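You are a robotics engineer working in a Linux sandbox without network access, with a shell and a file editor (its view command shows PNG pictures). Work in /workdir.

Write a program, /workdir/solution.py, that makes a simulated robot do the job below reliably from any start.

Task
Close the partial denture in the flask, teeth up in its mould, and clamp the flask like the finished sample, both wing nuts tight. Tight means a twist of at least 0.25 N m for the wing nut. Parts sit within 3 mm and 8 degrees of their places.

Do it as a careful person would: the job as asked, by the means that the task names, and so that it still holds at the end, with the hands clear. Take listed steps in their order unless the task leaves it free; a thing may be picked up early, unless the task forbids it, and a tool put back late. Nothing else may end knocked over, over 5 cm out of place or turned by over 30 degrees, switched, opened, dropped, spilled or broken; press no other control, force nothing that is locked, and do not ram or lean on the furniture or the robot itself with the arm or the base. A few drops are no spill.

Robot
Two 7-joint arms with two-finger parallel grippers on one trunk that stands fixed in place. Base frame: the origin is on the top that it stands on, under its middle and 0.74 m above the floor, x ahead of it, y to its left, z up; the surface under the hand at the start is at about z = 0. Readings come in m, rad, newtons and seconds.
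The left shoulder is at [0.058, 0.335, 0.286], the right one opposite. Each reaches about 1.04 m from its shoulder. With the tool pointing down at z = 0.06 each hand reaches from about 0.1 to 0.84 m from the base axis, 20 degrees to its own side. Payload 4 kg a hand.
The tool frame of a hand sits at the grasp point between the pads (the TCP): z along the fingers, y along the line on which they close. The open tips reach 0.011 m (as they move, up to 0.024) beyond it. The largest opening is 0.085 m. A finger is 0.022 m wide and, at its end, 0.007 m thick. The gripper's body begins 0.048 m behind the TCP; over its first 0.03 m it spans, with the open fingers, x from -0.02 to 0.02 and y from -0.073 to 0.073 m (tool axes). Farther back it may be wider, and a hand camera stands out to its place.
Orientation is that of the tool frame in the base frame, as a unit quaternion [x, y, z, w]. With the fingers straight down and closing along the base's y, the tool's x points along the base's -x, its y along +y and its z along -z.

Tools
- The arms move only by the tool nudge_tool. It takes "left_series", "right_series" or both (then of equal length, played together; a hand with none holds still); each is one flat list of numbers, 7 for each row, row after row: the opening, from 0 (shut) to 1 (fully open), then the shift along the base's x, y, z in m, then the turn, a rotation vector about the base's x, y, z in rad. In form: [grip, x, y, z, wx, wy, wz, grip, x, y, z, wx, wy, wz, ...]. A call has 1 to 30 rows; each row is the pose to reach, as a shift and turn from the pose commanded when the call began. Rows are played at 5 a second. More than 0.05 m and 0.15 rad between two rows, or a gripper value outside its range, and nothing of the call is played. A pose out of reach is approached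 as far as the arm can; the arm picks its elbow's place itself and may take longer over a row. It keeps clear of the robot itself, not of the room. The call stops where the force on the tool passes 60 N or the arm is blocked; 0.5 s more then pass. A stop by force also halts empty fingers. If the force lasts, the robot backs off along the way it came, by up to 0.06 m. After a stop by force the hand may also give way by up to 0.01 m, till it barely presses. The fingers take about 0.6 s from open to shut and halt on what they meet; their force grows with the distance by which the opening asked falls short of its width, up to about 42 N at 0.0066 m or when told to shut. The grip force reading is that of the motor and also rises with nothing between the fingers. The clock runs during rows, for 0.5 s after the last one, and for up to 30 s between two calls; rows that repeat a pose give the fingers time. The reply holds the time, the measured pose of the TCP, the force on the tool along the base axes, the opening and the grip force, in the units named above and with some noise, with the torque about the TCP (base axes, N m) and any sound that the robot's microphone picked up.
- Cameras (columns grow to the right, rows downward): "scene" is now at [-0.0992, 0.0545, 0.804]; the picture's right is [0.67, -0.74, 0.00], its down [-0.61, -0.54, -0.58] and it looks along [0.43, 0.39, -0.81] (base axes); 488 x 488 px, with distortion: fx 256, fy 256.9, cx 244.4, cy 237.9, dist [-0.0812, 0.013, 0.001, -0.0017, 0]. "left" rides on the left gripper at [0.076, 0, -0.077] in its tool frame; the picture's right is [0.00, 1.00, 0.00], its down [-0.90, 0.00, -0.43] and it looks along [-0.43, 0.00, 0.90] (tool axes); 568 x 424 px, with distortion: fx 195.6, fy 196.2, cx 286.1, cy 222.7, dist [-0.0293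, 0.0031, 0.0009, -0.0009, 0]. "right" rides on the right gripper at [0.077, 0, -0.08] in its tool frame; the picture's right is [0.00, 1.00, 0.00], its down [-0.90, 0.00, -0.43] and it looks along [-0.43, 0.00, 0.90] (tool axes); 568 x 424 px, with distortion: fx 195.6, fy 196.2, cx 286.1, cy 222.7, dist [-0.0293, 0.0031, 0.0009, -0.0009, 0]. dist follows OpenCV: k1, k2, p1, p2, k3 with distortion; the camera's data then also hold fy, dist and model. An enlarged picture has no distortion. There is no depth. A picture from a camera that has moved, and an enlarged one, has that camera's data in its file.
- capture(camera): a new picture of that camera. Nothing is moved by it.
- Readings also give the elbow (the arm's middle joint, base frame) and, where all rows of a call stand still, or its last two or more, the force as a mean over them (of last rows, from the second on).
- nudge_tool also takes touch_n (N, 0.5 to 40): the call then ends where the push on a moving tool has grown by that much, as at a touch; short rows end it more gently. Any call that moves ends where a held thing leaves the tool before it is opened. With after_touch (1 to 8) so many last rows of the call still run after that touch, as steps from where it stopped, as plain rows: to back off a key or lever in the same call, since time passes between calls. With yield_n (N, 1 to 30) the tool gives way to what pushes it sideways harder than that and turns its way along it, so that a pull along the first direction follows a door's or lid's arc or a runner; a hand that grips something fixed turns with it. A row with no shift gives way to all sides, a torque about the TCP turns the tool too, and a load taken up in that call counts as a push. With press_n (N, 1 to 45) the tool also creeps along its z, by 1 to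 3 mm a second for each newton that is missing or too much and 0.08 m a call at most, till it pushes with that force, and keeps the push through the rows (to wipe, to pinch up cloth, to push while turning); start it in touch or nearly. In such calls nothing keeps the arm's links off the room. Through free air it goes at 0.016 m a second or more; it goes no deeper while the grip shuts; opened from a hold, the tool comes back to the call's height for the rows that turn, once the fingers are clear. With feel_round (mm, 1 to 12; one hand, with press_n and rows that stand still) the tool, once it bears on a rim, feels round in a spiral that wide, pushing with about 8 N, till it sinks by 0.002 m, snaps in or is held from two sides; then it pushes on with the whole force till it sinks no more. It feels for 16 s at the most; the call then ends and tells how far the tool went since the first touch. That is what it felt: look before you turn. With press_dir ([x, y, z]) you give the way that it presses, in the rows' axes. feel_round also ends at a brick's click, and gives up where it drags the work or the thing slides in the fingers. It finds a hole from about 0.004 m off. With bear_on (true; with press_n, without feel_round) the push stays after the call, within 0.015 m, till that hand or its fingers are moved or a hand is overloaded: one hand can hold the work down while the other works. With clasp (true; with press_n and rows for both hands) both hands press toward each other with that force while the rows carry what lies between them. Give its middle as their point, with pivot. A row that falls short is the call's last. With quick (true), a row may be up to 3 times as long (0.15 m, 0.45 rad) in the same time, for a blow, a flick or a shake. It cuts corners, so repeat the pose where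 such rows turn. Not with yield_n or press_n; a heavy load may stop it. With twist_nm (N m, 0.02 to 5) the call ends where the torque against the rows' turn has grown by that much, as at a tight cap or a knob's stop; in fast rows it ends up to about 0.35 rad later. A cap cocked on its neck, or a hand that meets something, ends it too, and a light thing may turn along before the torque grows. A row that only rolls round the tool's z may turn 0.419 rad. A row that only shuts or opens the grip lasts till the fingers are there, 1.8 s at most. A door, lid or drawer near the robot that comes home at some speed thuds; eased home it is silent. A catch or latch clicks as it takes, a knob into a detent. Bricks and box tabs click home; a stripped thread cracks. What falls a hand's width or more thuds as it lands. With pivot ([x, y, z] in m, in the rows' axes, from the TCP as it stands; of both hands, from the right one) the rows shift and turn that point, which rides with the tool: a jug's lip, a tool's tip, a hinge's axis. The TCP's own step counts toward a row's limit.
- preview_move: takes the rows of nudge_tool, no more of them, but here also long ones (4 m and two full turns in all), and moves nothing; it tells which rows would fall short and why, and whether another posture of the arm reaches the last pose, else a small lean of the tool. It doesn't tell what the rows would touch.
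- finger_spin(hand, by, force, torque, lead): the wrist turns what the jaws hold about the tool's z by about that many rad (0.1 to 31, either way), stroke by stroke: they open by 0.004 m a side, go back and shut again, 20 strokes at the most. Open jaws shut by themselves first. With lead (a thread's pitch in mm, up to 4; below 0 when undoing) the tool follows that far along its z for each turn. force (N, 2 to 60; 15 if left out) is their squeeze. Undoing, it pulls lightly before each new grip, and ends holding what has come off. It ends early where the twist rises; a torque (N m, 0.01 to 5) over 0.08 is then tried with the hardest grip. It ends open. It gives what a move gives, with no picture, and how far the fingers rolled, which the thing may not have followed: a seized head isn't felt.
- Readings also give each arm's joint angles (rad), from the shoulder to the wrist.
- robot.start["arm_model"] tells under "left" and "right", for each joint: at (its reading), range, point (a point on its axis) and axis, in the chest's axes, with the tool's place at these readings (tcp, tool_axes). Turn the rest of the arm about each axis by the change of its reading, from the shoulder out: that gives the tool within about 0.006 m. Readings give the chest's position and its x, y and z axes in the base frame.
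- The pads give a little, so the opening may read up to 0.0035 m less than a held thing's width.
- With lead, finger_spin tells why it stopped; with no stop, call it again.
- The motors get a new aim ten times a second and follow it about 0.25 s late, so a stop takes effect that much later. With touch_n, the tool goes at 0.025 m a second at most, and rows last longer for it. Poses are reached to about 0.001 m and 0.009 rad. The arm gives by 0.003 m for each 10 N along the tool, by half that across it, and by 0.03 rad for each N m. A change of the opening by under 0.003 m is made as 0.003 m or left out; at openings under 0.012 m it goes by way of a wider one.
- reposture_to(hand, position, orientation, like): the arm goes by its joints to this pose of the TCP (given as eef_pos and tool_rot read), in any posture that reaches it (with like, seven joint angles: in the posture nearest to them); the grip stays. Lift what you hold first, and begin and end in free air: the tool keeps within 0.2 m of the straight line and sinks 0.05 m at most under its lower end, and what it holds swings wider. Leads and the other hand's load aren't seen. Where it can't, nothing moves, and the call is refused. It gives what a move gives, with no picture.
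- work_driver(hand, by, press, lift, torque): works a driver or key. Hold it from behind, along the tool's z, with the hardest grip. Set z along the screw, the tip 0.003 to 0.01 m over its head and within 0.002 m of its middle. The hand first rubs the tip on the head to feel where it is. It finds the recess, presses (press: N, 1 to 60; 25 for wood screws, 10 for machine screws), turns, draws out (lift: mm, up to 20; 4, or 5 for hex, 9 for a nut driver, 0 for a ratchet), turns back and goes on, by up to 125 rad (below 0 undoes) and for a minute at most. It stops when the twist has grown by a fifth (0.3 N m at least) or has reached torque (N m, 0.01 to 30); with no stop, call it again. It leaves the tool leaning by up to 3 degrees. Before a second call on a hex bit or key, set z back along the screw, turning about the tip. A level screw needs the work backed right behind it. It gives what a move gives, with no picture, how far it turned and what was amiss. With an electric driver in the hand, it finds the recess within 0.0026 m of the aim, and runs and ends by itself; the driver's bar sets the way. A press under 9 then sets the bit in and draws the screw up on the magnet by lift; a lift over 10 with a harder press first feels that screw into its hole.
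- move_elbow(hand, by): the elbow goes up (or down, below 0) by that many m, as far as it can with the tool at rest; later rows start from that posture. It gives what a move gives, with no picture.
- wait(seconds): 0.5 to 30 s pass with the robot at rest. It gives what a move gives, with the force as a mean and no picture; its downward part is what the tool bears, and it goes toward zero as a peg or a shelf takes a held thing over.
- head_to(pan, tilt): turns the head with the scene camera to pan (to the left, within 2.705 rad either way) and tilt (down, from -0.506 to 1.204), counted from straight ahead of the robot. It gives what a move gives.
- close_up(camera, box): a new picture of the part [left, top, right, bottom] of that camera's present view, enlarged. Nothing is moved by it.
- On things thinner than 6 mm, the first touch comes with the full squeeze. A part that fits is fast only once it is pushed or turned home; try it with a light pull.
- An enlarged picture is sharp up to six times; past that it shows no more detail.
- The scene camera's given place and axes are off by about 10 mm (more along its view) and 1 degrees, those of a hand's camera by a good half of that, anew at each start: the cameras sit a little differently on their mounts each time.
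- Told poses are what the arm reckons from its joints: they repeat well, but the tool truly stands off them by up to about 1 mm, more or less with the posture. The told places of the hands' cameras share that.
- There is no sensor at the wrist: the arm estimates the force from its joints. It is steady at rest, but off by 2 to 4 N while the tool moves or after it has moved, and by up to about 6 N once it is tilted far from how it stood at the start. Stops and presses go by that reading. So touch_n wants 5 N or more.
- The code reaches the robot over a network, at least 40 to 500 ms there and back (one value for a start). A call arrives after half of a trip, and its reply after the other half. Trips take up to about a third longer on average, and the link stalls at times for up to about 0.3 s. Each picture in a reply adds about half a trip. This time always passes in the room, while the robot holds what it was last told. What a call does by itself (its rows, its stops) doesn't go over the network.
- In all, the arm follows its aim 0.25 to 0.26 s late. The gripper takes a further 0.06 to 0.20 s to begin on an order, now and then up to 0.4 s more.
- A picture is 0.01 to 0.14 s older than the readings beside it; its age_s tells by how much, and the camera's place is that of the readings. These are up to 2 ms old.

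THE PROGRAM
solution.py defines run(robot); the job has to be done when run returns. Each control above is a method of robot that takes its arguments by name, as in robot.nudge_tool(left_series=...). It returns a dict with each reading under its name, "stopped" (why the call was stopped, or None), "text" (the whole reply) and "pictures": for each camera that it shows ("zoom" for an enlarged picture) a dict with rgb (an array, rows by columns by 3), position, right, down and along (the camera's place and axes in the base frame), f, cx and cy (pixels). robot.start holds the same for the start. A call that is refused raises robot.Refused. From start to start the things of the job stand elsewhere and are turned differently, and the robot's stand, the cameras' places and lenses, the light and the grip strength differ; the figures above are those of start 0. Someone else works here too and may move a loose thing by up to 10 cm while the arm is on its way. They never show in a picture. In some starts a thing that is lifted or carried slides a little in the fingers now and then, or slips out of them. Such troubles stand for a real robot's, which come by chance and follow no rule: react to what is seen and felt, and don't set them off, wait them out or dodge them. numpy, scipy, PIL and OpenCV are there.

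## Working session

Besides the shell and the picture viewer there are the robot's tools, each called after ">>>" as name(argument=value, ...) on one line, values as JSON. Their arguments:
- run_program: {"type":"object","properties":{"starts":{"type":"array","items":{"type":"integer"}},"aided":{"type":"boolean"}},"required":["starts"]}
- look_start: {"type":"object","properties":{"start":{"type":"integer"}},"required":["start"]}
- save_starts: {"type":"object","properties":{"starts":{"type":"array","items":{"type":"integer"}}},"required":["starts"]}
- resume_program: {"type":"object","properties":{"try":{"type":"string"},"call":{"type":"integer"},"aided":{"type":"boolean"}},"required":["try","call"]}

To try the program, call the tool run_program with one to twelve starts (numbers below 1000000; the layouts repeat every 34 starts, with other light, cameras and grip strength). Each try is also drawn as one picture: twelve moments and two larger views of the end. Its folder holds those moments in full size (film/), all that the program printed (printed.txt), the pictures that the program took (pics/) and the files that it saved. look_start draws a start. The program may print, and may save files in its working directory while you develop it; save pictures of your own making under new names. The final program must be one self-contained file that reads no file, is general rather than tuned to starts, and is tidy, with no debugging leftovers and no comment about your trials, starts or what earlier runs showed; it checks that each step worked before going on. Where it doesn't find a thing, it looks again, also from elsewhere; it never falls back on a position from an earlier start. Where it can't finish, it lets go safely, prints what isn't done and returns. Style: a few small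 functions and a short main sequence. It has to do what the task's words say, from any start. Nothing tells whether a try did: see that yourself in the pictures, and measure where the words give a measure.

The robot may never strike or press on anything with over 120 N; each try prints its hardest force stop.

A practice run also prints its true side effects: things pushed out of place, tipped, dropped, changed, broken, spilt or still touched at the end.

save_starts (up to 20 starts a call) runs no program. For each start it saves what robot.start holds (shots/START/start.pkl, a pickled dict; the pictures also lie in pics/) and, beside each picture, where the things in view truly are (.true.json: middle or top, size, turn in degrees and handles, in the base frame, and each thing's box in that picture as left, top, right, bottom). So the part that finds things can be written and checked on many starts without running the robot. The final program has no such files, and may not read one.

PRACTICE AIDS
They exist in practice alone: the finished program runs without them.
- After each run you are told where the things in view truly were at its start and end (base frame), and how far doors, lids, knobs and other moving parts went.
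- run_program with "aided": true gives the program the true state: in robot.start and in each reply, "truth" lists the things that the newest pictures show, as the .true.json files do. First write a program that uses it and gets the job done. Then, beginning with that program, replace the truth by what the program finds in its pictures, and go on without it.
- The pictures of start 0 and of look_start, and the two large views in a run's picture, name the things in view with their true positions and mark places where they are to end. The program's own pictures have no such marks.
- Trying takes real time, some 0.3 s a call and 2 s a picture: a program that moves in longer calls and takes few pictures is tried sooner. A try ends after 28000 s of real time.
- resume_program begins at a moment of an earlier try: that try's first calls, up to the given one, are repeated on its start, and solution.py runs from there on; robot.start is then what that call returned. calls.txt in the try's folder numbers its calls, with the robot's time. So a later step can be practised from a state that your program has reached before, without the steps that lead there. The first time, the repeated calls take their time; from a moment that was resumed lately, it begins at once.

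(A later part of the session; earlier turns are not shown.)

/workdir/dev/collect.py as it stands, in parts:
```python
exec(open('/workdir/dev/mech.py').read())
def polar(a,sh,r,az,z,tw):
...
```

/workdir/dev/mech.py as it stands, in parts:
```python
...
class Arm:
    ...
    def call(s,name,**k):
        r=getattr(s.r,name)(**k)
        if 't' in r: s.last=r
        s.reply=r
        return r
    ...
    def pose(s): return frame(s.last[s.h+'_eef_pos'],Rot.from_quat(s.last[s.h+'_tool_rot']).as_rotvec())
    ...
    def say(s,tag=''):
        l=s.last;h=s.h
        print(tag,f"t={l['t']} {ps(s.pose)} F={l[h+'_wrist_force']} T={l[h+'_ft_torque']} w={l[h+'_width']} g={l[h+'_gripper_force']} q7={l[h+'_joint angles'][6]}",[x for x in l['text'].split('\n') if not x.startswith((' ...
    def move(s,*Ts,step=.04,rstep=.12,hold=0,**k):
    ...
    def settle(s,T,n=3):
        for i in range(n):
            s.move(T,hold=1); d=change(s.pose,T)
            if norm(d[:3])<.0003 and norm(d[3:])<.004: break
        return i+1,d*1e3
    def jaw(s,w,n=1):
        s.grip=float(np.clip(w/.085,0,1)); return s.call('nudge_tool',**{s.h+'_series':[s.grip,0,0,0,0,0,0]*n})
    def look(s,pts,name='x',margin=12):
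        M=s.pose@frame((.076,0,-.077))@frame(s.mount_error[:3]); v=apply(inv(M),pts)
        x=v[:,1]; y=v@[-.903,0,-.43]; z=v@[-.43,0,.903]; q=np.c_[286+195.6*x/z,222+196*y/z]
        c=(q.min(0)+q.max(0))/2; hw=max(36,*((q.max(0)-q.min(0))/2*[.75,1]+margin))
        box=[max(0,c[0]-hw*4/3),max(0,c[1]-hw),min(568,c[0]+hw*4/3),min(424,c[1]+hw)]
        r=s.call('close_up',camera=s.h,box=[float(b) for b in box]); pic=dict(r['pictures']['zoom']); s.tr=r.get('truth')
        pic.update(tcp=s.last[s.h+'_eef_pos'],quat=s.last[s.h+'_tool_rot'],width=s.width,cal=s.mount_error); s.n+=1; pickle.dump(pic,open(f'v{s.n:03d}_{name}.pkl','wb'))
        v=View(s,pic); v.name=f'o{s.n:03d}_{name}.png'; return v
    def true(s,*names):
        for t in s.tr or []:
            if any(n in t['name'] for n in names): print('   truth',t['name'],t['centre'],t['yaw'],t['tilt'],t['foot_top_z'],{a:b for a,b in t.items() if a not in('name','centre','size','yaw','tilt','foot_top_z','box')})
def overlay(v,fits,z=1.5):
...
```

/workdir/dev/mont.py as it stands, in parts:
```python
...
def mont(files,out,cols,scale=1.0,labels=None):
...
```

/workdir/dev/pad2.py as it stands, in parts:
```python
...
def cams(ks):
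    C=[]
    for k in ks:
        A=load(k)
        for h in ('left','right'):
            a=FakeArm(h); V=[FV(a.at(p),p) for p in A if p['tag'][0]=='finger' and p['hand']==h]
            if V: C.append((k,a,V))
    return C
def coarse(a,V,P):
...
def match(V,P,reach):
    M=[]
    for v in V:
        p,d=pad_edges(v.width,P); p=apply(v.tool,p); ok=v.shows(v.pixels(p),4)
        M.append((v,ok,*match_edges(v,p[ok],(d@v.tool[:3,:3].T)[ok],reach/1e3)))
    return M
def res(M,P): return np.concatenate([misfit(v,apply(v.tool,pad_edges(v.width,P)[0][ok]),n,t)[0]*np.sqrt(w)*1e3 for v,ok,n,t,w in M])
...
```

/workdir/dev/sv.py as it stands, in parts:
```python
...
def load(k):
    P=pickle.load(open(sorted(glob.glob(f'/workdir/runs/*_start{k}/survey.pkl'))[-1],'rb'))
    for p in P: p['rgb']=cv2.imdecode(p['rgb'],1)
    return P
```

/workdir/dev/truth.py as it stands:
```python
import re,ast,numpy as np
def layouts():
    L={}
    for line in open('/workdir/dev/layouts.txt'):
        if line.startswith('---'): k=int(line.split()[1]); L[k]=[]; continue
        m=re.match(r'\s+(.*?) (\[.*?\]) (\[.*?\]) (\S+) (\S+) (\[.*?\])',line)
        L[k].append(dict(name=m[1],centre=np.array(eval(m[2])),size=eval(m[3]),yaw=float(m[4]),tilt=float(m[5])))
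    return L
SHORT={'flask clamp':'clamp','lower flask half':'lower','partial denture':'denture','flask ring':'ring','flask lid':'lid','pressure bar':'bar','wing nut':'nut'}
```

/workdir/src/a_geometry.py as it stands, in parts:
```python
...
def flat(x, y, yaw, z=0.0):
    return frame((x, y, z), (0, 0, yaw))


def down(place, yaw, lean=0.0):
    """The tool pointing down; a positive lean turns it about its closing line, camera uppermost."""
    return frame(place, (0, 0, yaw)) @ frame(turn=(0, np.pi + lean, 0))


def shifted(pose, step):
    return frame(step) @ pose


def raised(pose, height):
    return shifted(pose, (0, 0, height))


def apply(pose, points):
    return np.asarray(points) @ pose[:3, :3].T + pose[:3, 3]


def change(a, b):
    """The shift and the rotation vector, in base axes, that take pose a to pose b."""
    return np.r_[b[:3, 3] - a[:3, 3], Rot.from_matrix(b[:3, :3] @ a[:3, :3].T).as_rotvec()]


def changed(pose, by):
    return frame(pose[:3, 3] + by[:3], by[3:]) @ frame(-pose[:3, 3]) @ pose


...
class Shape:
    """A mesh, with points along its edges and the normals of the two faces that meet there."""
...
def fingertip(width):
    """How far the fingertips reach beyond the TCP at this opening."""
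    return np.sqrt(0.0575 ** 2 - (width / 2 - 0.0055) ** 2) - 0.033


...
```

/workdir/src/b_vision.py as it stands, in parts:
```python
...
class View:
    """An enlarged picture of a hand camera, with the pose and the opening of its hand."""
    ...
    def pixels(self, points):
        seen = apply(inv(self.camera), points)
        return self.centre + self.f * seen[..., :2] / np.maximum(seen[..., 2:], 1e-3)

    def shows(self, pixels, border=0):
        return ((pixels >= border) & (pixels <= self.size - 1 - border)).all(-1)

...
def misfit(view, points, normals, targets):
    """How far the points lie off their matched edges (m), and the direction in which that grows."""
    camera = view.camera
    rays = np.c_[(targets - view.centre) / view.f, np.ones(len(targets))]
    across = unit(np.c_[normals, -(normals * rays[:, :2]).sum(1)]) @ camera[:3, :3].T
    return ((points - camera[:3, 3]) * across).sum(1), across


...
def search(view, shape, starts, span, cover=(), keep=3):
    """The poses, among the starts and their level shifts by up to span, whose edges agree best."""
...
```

View /workdir/dev/m1.png

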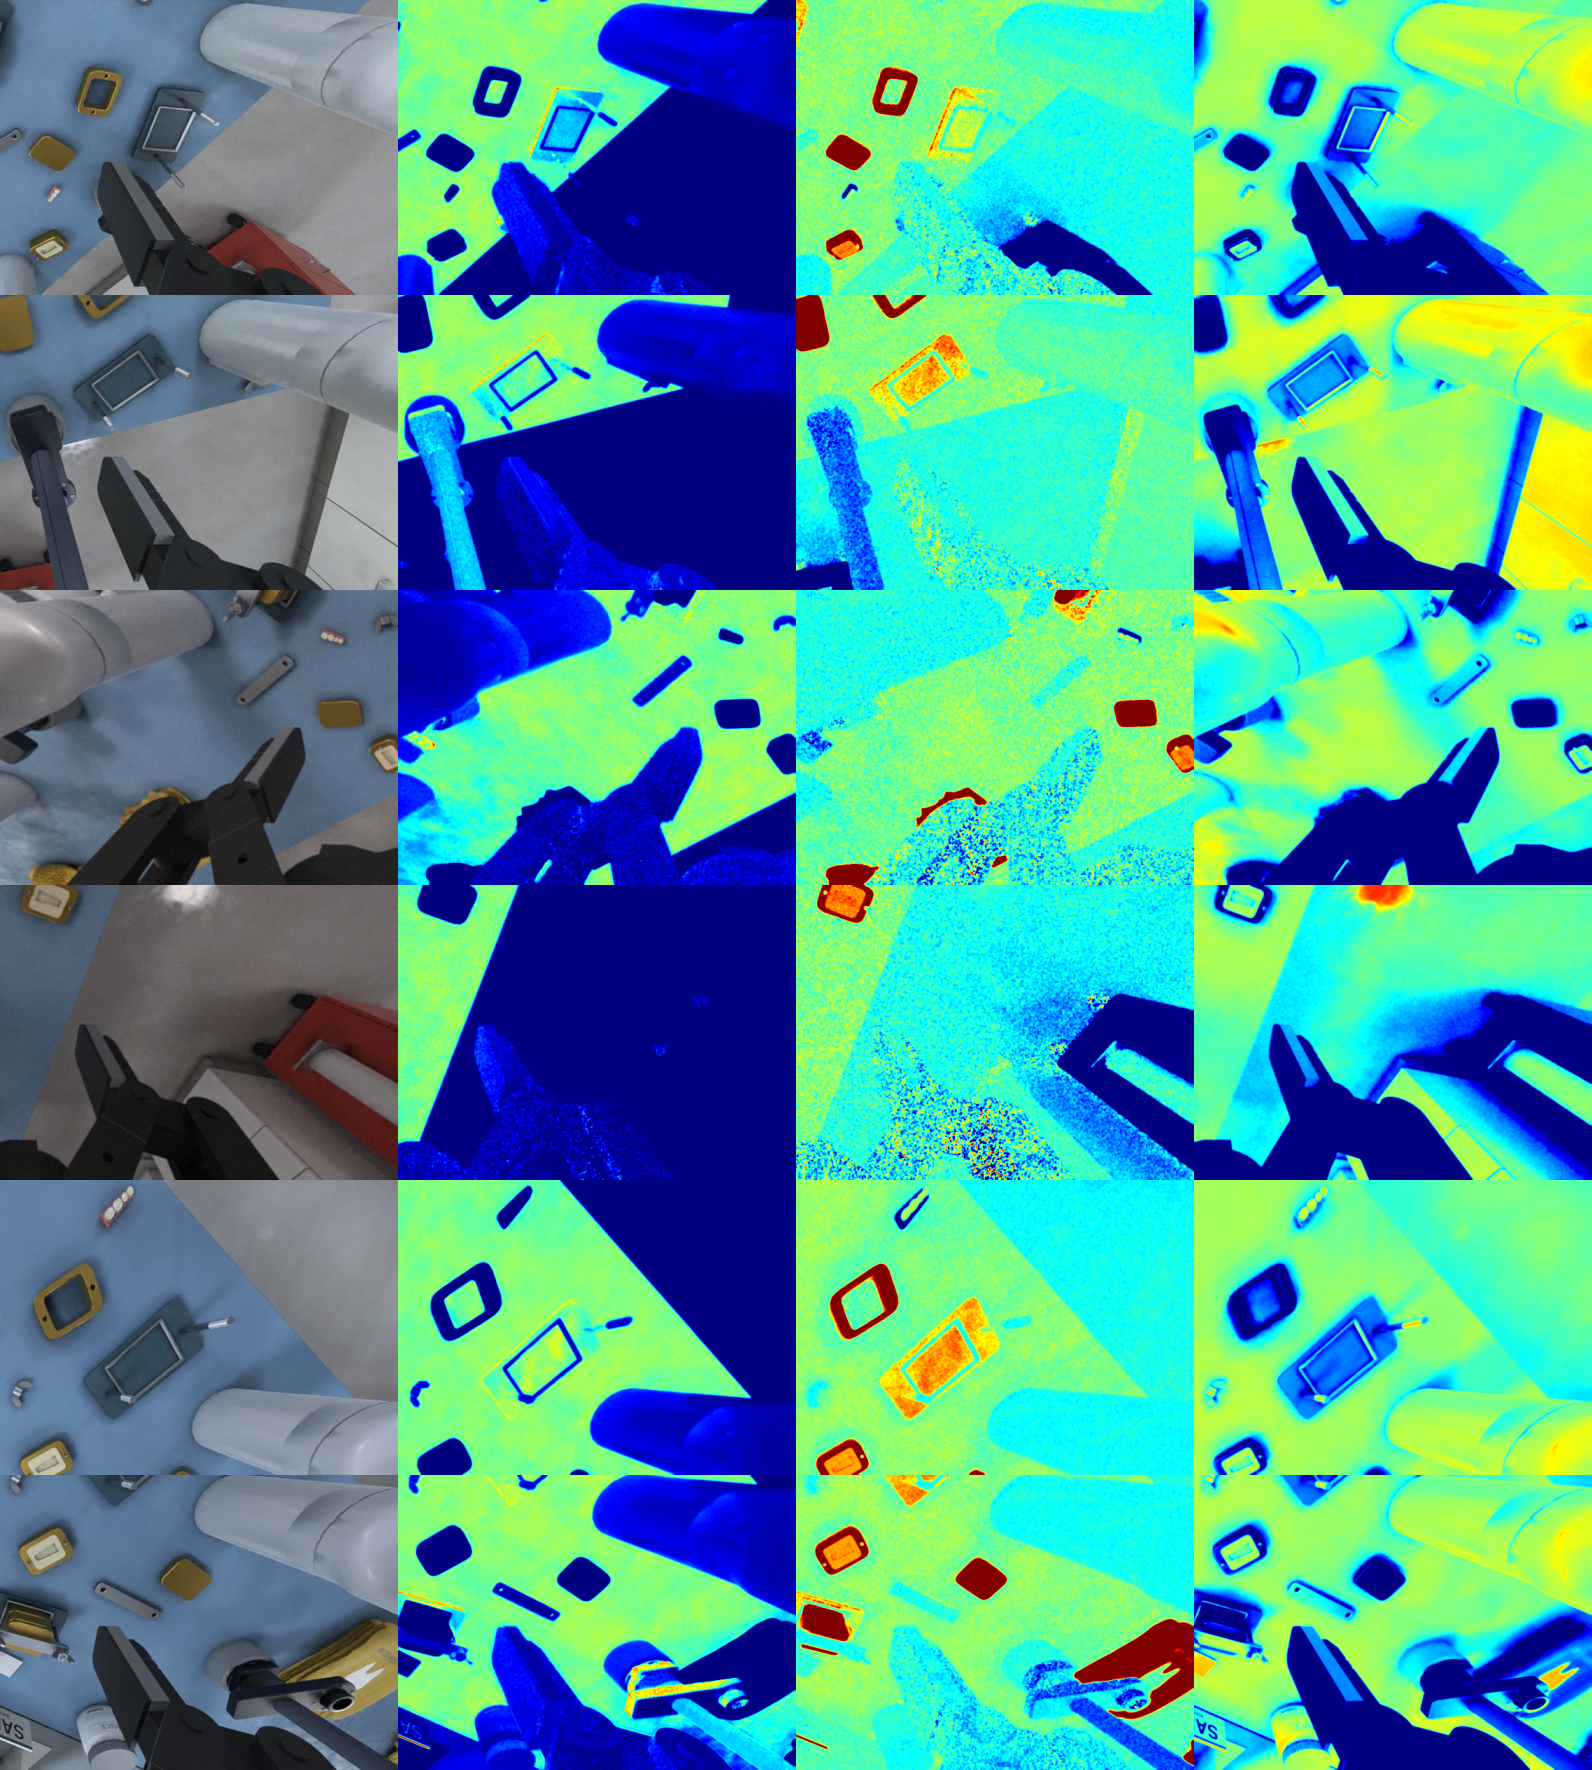

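```bash
cd /workdir && cat > dev/t3.py <<'E'
exec(open('/workdir/dev/pad2.py').read().split("if __name__")[0]); exec(open('/workdir/dev/truth.py').read())
import sys,time; sys.path.insert(0,'dev'); from mont import mont
PP=np.array([10.90,0,4.92,37.53,0.07,1.57,6.68,-0.08,-0.07])
def calib(a,V):
    coarse(a,V,PP)
    for reach in (1,.7,.5,.4,.3,.2,.2,.15):
        M=match(V,PP,reach)
        def f(x): a.mount_error=x/1e3; return np.r_[res(M,PP),a.mount_error[3:]/.012*.3]
        f(least_squares(f,a.mount_error*1e3,loss='soft_l1',f_scale=.1,max_nfev=6).x)
def views(k):
    A=load(k); out=[]
    for _,a,V in cams([k]):
        calib(a,V); print(k,a.hand,a.mount_error)
        out+=[View(a.at(p),p) for p in A if p['tag'][0]=='station' and p['hand']==a.hand]
    return out
def tints(v):
    L=np.log(v.image+4); return np.dstack([L[...,2]-L[...,0],L[...,1]-(L[...,0]+L[...,2])/2,L[...,2]])
def table_mask(v):
    T=tints(v); blue=(T[...,0]>.25)&(np.abs(T[...,1])<.08)&(T[...,2]>4)
    if blue.mean()<.02: return np.zeros(blue.shape,bool)
    d=cv2.GaussianBlur(T,(0,0),1)-np.median(T[blue],0)
    g=cv2.morphologyEx(T[...,2],cv2.MORPH_GRADIENT,np.ones((3,3)))
    m=(np.abs(d[...,0])<.14)&(np.abs(d[...,1])<.04)&(d[...,2]>-.6)&(g<.1)
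    return cv2.morphologyEx(m.astype(np.uint8),cv2.MORPH_OPEN,np.ones((7,7)))>0
CELL=.003; X0=np.array([-.4,-1.1]); N=(470,733)
def carve(V):
    H=np.full(N,.2,np.float32)
    for v in V:
        m=table_mask(v).astype(np.uint8); C=inv(v.camera); K=np.array([[v.f,0,v.centre[0]],[0,v.f,v.centre[1]],[0,0,1]])
        for z in (.005,.012,.02,.03,.045,.06,.08,.1,.12,.15,.17):
            Hm=K@C[:3]@np.array([[0,CELL,X0[0]],[CELL,0,X0[1]],[0,0,z],[0,0,1]])
            w=cv2.warpPerspective(m,Hm,N[::-1],flags=cv2.INTER_NEAREST|cv2.WARP_INVERSE_MAP)>0
            i,j=np.ogrid[:N[0],:N[1]]; w&=Hm[2,0]*j+Hm[2,1]*i+Hm[2,2]>0
            H[w]=np.minimum(H[w],z)
    return H
if __name__=='__main__':
  L=layouts(); ims=[]
  for k in map(int,sys.argv[1:]):
    V=views(k); t=time.time(); H=carve(V); print(time.time()-t)
    im=cv2.applyColorMap((np.sqrt(H/.2)*255).astype(np.uint8),cv2.COLORMAP_TURBO); im=cv2.resize(im,None,fx=2,fy=2,interpolation=0)
    for t in L[k]:
        a=np.radians(t['yaw']); R=np.array([[np.cos(a),-np.sin(a)],[np.sin(a),np.cos(a)]])
        q=(np.array([[1,1],[1,-1],[-1,-1],[-1,1]])*np.array(t['size'][:2])/2)@R.T+t['centre'][:2]
        cv2.polylines(im,[np.round(((q-X0)/CELL*2+.5)[:,::-1]).astype(int)],True,(255,255,255),1)
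    ys=np.nonzero((H<.01).any(0))[0]; ims.append(im[::-1,::-1][150:830,max(0,2*(N[1]-ys[-1])-20):][:,:900])
  mont(ims,'dev/m1.png',2,1)
E
python dev/t3.py 0 13 20
```

```text
Traceback (most recent call last):
  File "/workdir/dev/t3.py", line 1, in <module>
    exec(open('/workdir/dev/pad2.py').read().split("if __name__")[0]); exec(open('/workdir/dev/truth.py').read())
    ~~~~^^^^^^^^^^^^^^^^^^^^^^^^^^^^^^^^^^^^^^^^^^^^^^^^^^^^^^^^^^^^^
  File "<string>", line 1
    exec(open('/workdir/dev/pad.py').read().split("
                                                  ^
SyntaxError: unterminated string literal (detected at line 1)
```

View /workdir/dev/m1.png

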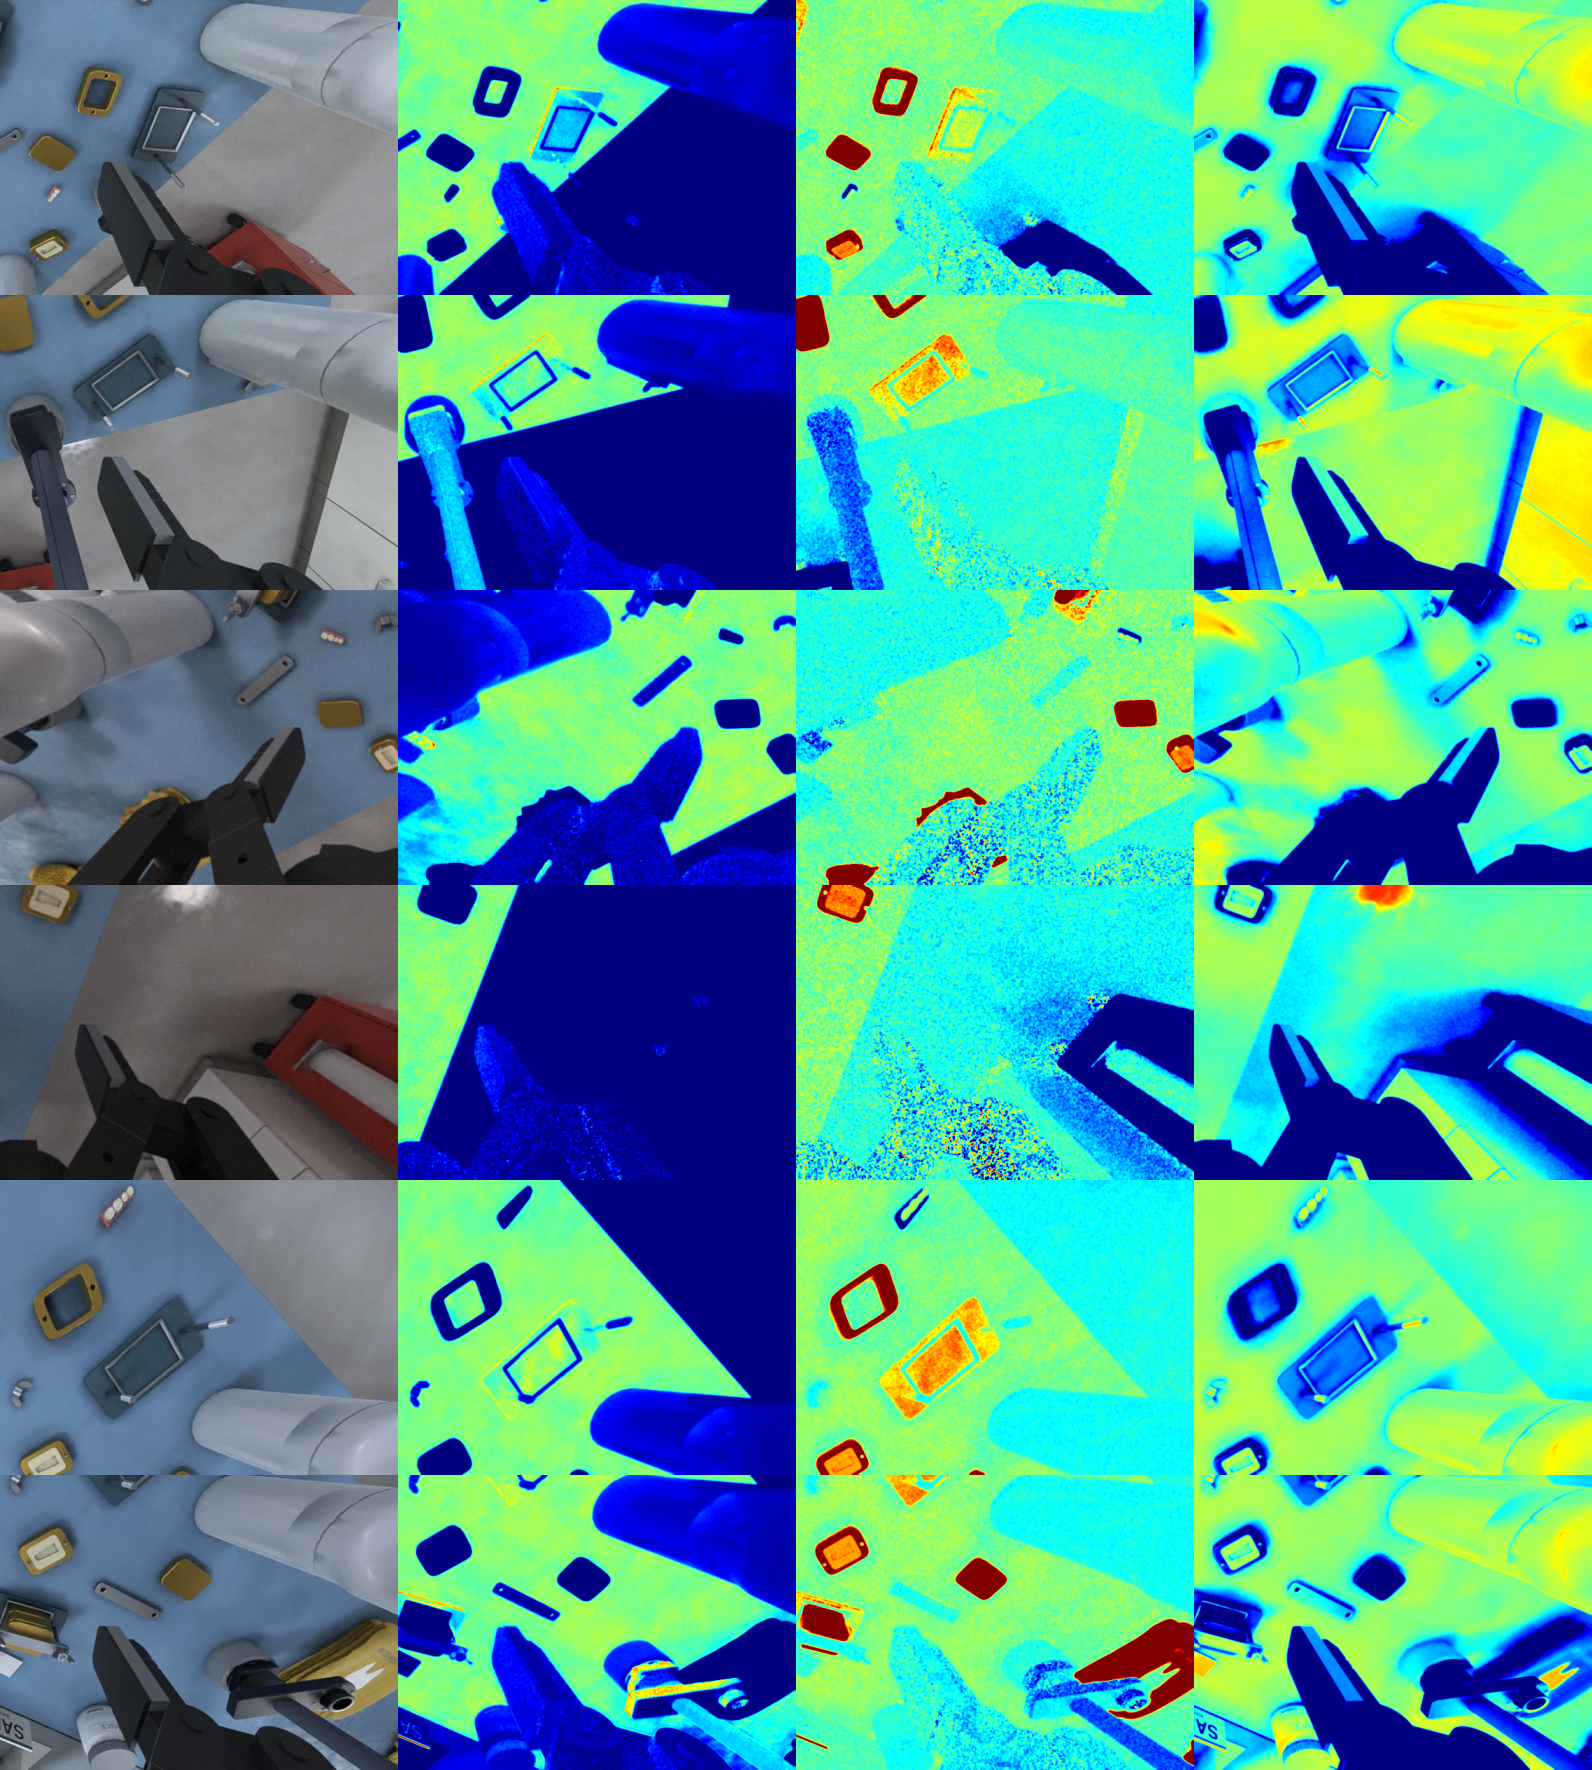

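```bash
cd /workdir && sed -i '1s/split("if __name__")/split("\\nif __name__")/' dev/t3.py && python dev/t3.py 0 13 20
```

```text
0 left [ 0.0019  0.0062 -0.0175  0.0106  0.0012 -0.0095]
0 right [-0.0031 -0.     -0.0009  0.0153  0.0183 -0.0039]
1.0639805793762207
13 right [-0.0065  0.0035  0.0043 -0.0067  0.0041 -0.0002]
0.7274765968322754
20 left [-0.001  -0.0017 -0.0007  0.0028  0.0042 -0.005 ]
20 right [-0.0004  0.002   0.0046  0.0064  0.0074 -0.0019]
0.7840366363525391
```

View /workdir/dev/m1.png

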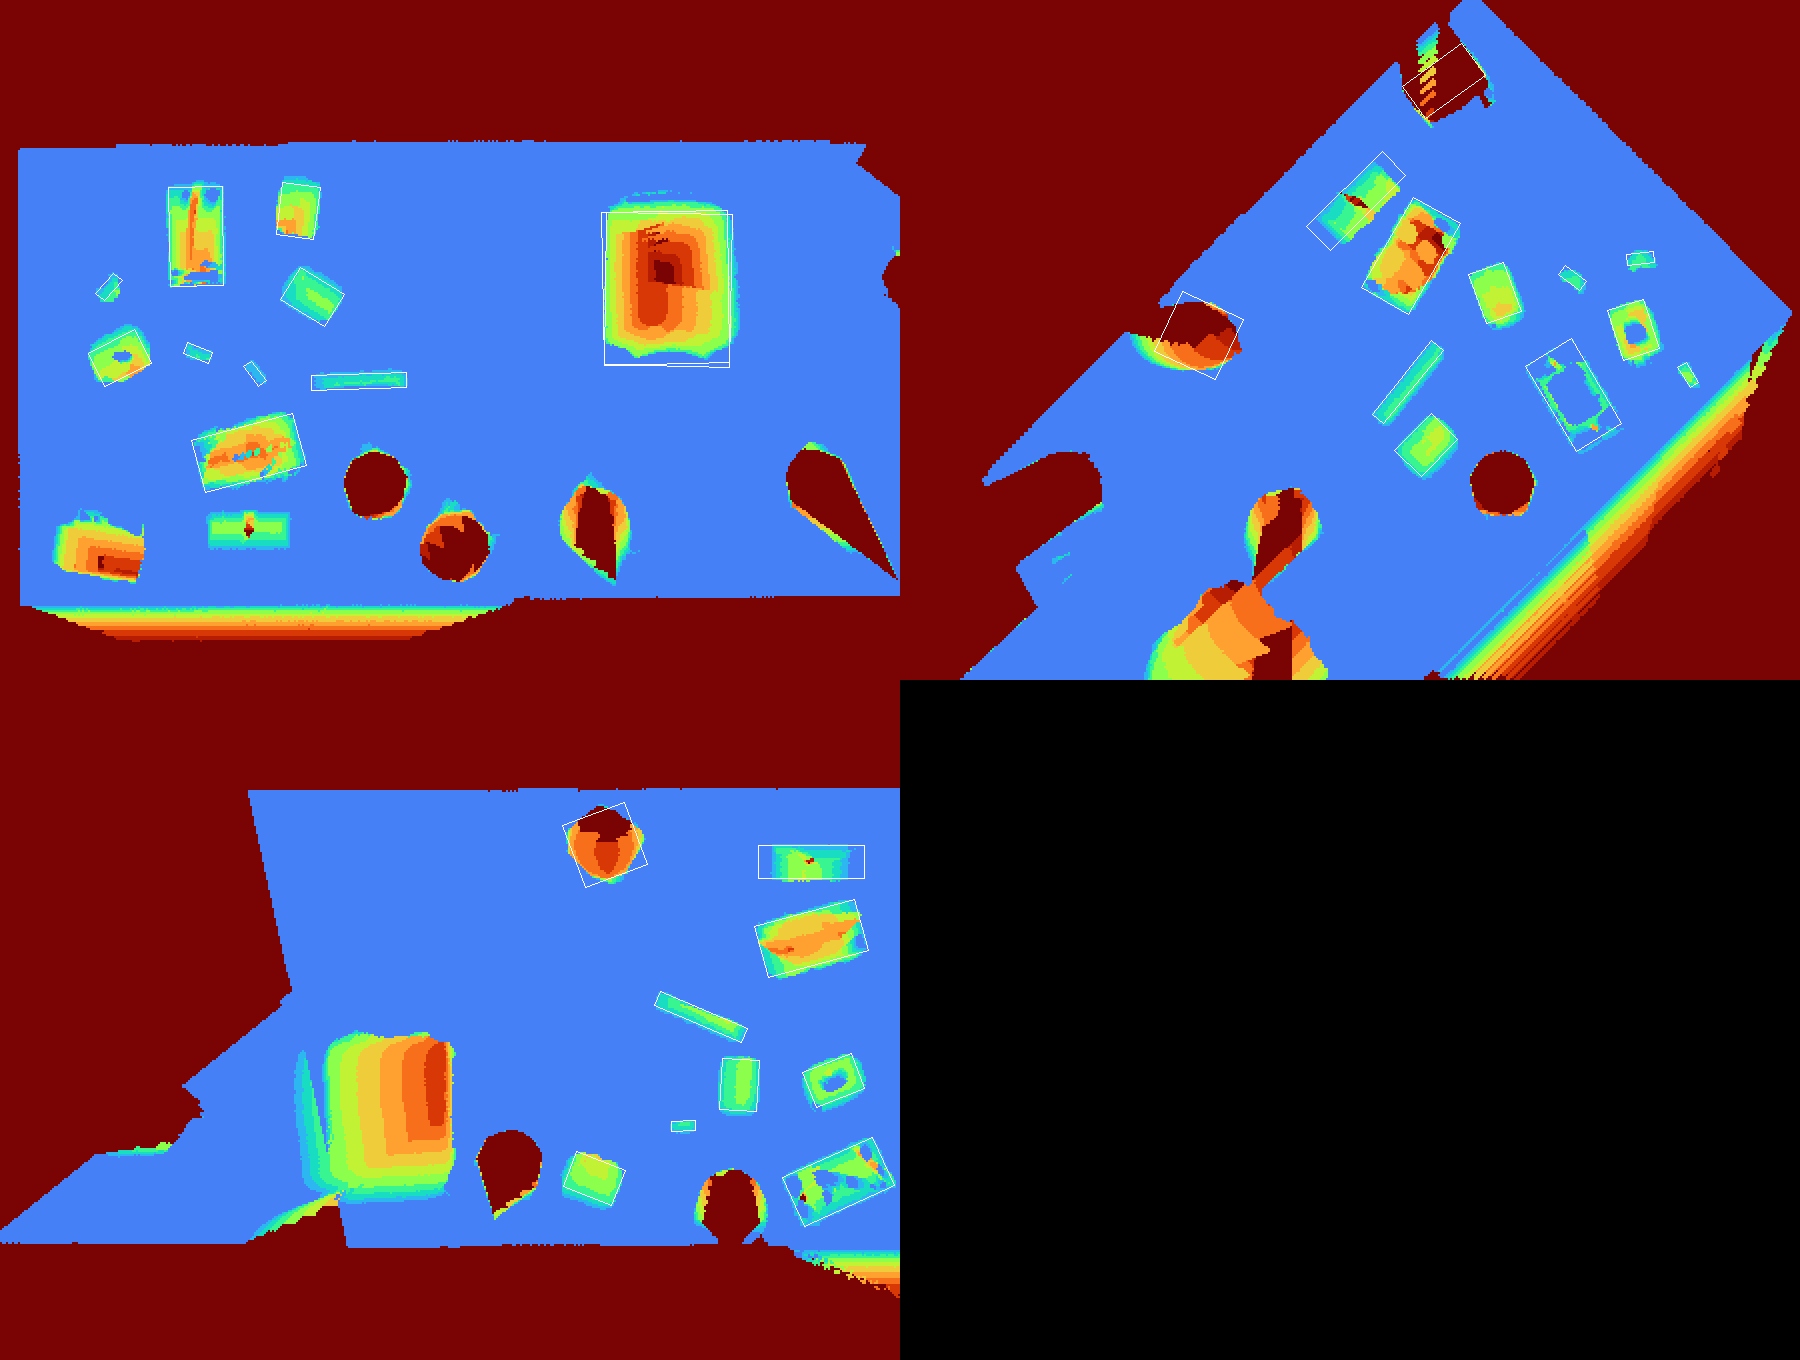

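```bash
cd /workdir && cat > solution.py <<'E'
exec(open('/workdir/dev/mech.py').read())
def run(robot):
    a=Arm(robot,'left')
    def see():
        a.tr=a.call('close_up',camera='left',box=[0,0,568,424]).get('truth')
        t=[t for t in a.tr if 'clamp' in t['name']][0]; print('   clamp',t['centre'],t['yaw'],t['tilt'],t['foot_top_z']); return flat(*t['centre'][:2],np.radians(t['yaw']))
    C=see()
    for lean,flip,tip in ((0,1,.058),(.6,1,.062),(.35,-1,.06)):
        G=down((-.058,0,0),flip*np.pi/2,lean); G=shifted(G,apply(G,(0,0,0))-apply(G,(0,0,fingertip(.008)-.019))+(0,0,tip+.017))
        g=C@G
        a.move(raised(a.pose,.2-a.pose[2,3]),raised(g,.2-g[2,3]),raised(g,.06),hold=1); a.jaw(.03); a.move(g,touch_n=8); a.settle(g); a.jaw(0,2); a.say('closed')
        a.move(raised(a.pose,.04),step=.008,hold=3); a.say('lifted'); see()
        p=a.pose; a.move(changed(p,np.r_[-.0,.05,0,0,0,.6]),p,step=.02,rstep=.08,hold=3); a.say('carried'); see()
        a.move(raised(a.pose,-.04),step=.006,hold=2); a.say('down'); a.jaw(.03,2); a.move(raised(a.pose,.07),hold=1); C=see()
E
```

```text
(no output)
```

>>> run_program(starts=[0], aided=true)

```text
start 0: the program ran to its end; ended at 60 s after 51 calls; force stops 0; side effects: none; picture: runs/022_start0/film.png
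truly, at the start (base frame, m): flask clamp middle [0.429, 0.599, 0.047], turned 1.0 degrees; lower flask half middle [0.467, 0.446, 0.016], turned 173.0 degrees; partial denture middle [0.223, 0.511, 0.008], turned -144.0 degrees; flask ring middle [0.246, 0.714, 0.012], turned -63.0 degrees; flask lid middle [0.338, 0.425, 0.008], turned 58.0 degrees; pressure bar middle [0.211, 0.355, 0.005], turned 92.0 degrees; wing nut middle [0.254, 0.597, 0.009], turned 69.0 degrees; wing nut middle [0.353, 0.73, 0.009], turned 139.0 degrees; folded yellow t-shirt middle [0.352, -0.105, 0.031], turned 91.0 degrees; folded yellow t-shirt middle [0.349, -0.109, 0.01], turned 89.0 degrees; finished sample middle [0.104, 0.52, 0.049], turned 105.0 degrees
truly, at the end (base frame, m): flask clamp middle [0.432, 0.645, 0.047], turned 19.0 degrees; lower flask half middle [0.467, 0.446, 0.016], turned 173.0 degrees; partial denture middle [0.223, 0.511, 0.008], turned -144.0 degrees; flask ring middle [0.246, 0.714, 0.012], turned -63.0 degrees; flask lid middle [0.338, 0.425, 0.008], turned 58.0 degrees; pressure bar middle [0.211, 0.355, 0.005], turned 92.0 degrees; wing nut middle [0.254, 0.597, 0.009], turned 69.0 degrees; wing nut middle [0.353, 0.73, 0.009], turned 139.0 degrees; finished sample middle [0.104, 0.52, 0.049], turned 105.0 degrees; folded yellow t-shirt middle [0.352, -0.105, 0.031], turned 91.0 degrees; folded yellow t-shirt middle [0.349, -0.109, 0.01], turned 89.0 degrees; sample sign middle [-0.011, 0.52, 0.081], turned 90.0 degrees; gauze box middle [-0.046, 0.74, 0.03], turned 81.0 degrees
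lamp [0.429, 0.599, 0.086] 1.0 1 [0.038, 0.134]
carried t=17.8 [368.80 623.10 120.10 | -71.45 -0.13 179.81] F=[-0.9, -0.5, -9.8] T=[-0.1, 0.25, 0.01] w=0.0076 g=41.7 q7=-3.058 ['left hand out of reach, approached as far as the arm can: row 5 (row 5: joint 6, 7 at its end (1 is at the shoulder); short by 0.006 m and 0.07 rad)']
   clamp [0.424, 0.641, 0.086] 19.0 1 [0.037, 0.134]
down t=20.4 [368.90 621.60 81.30 | -71.45 -0.03 -179.84] F=[-2.0, 0.0, -6.9] T=[-0.08, 0.25, 0.0] w=0.0076 g=41.8 q7=-3.061 []
   clamp [0.424, 0.64, 0.047] 19.0 0 [0.0, 0.094]
closed t=33.7 [368.10 624.10 83.50 | -71.05 -34.21 -179.87] F=[-3.1, -1.1, 0.9] T=[0.16, -0.04, -0.12] w=0.0076 g=41.9 q7=-3.06 []
lifted t=34.9 [367.40 623.60 99.30 | -70.99 -33.88 -179.83] F=[-0.7, 0.4, -7.8] T=[-0.24, 0.38, 0.05] w=0.0076 g=42.1 q7=-3.067 ['left hand out of reach, approached as far as the arm can: row 3 (row 3: joint 6, 7 at its end (1 is at the shoulder); short by 0.009 m and 0.0 rad)']
   clamp [0.424, 0.64, 0.062] 19.0 1 [0.015, 0.11]
carried t=35.9 [366.30 624.20 98.60 | -70.89 -34.36 -179.51] F=[-0.4, 0.0, -8.0] T=[-0.1, 0.28, -0.09] w=0.0076 g=42.1 q7=-3.061 ['left hand out of reach, approached as far as the arm can: row 1 (row 1: joint 6, 7 at its end (1 is at the shoulder); short by 0.006 m and 0.07 rad)']
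   clamp [0.423, 0.641, 0.062] 19.0 0 [0.015, 0.109]
down t=38.5 [366.90 623.40 77.20 | -70.95 -34.92 -179.24] F=[-6.8, -10.1, 33.7] T=[-0.22, 0.59, -0.04] w=0.0076 g=41.7 q7=-3.067 []
   clamp [0.422, 0.641, 0.047] 19.0 0 [0.0, 0.094]
closed t=52.1 [354.30 618.30 120.70 | -65.68 -33.95 -177.39] F=[0.6, 1.4, 1.7] T=[-0.16, 0.1, -0.15] w=0.0 g=32.8 q7=-3.063 []
lifted t=53.4 [352.30 617.20 133.30 | -65.95 -33.78 -176.85] F=[0.0, 1.7, 1.0] T=[-0.17, -0.09, 0.01] w=0.0 g=33.4 q7=-3.06 ['left hand out of reach, approached as far as the arm can: row 3 (row 3: joint 6, 7 at its end (1 is at the shoulder); short by 0.008 m and 0.0 rad)']
   clamp [0.422, 0.641, 0.047] 19.0 0 [0.0, 0.094]
carried t=54.3 [351.20 618.30 133.00 | -65.42 -33.84 -176.84] F=[0.0, 1.7, 1.6] T=[-0.2, -0.15, -0.04] w=0.0 g=33.3 q7=-3.063 ['left hand out of reach, approached as far as the arm can: row 1 (row 1: joint 6, 7 at its end (1 is at the shoulder); short by 0.006 m and 0.07 rad)']
   clamp [0.422, 0.641, 0.047] 19.0 0 [0.0, 0.094]
down t=56.9 [350.70 618.20 92.30 | -65.35 -33.96 -177.06] F=[-3.4, -0.9, 3.1] T=[0.01, -0.06, 0.07] w=0.0 g=32.7 q7=-3.061 []
   clamp [0.432, 0.645, 0.047] 19.0 0 [0.0, 0.094]
```

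```bash
cd /workdir && cat > dev/t4.py <<'E'
exec(open('/workdir/dev/t3.py').read().split("\nif __name__=='__main__':\n  L")[0])
SH={n:Shape(f(),s) for n,f,s in (('lower',lower_faces,1.3),('ring',ring_faces,1.3),('lid',lid_faces,1),('bar',bar_faces,1),('clamp',clamp_faces,1.5))}
L=layouts()
for k in (0,13,20):
    A=load(k)
    for _,a,PV in cams([k]):
        calib(a,PV); e0=a.mount_error.copy(); V=[View(a.at(p),p) for p in A if p['tag'][0]=='station' and p['hand']==a.hand]
        fits=[]
        for t in L[k]:
            n=SHORT.get(t['name'])
            if n not in SH: continue
            T=flat(*t['centre'][:2],np.radians(t['yaw']))
            for v in V:
                if not v.shows(v.pixels(apply(T,SH[n].points[::20])),5).all(): continue
                s=search(v,SH[n],[T],.008)
                if not s: continue
                f=fit(v,SH[n],s[0].pose,(.01,.01,.0005,.002,.002,.05),reaches=(1.5,1,.7,.5))
                if f.score>.4: fits.append((n,T,f))
        if len(fits)<3: continue
        d=np.array([change(T,f.pose)[:2] for n,T,f in fits])*1e3; print(k,a.hand,len(fits),'rms',np.sqrt((d**2).mean(0)),'max',np.abs(d).max(0),'score',np.mean([f.score for n,T,f in fits]).round(2))
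        def g(x):
            a.mount_error=x/1e3
            return np.concatenate([misfit(f.matches[0],apply(T,f.matches[1]),*f.matches[2:4])[0]*np.sqrt(f.matches[4]/len(f.matches[4]))*1e3 for n,T,f in fits]+[(x[:3]-e0[:3]*1e3)/1.5])
        s=least_squares(g,e0*1e3); print('   pads ',e0*1e3,'\n   truth',s.x,'diff',(s.x-e0*1e3).round(1),np.sqrt((s.fun**2).sum()/len(fits)).round(2))
E
python dev/t4.py
```

```text
0 left 18 rms [2.6197 2.0956] max [6.123 5.234] score 0.67
   pads  [  1.9113   6.1729 -17.4625  10.5604   1.2035  -9.4697] 
   truth [  2.1418   6.8901 -17.9286   8.8436  -4.952   -5.6792] diff [ 0.2  0.7 -0.5 -1.7 -6.2  3.8] 0.72
0 right 4 rms [5.4087 6.9657] max [ 5.7779 10.2674] score 0.77
   pads  [-3.1369 -0.0354 -0.8896 15.2916 18.3008 -3.8731] 
   truth [-3.2976 -0.0979 -0.7336 11.8301  6.511  -4.3127] diff [ -0.2  -0.1   0.2  -3.5 -11.8  -0.4] 0.51
13 right 24 rms [1.1208 1.3856] max [1.8415 2.5616] score 0.73
   pads  [-6.4607  3.4514  4.271  -6.68    4.1136 -0.2271] 
   truth [-6.7355  3.121   4.381  -5.0856 -0.145  -3.3812] diff [-0.3 -0.3  0.1  1.6 -4.3 -3.2] 0.71
20 left 9 rms [2.5941 3.1245] max [3.5534 5.8938] score 0.68
   pads  [-1.0321 -1.71   -0.7378  2.8363  4.2368 -5.0147] 
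   truth [-1.3376 -1.632  -0.6695  0.2409 -3.7291 -3.6659] diff [-0.3  0.1  0.1 -2.6 -8.   1.3] 0.67
20 right 14 rms [1.4778 2.0759] max [2.9344 3.3919] score 0.74
   pads  [-0.448   2.036   4.5816  6.3687  7.3824 -1.898 ] 
   truth [-1.037   2.311   4.367   8.8957  3.1376 -3.1736] diff [-0.6  0.3 -0.2  2.5 -4.2 -1.3] 0.7
```

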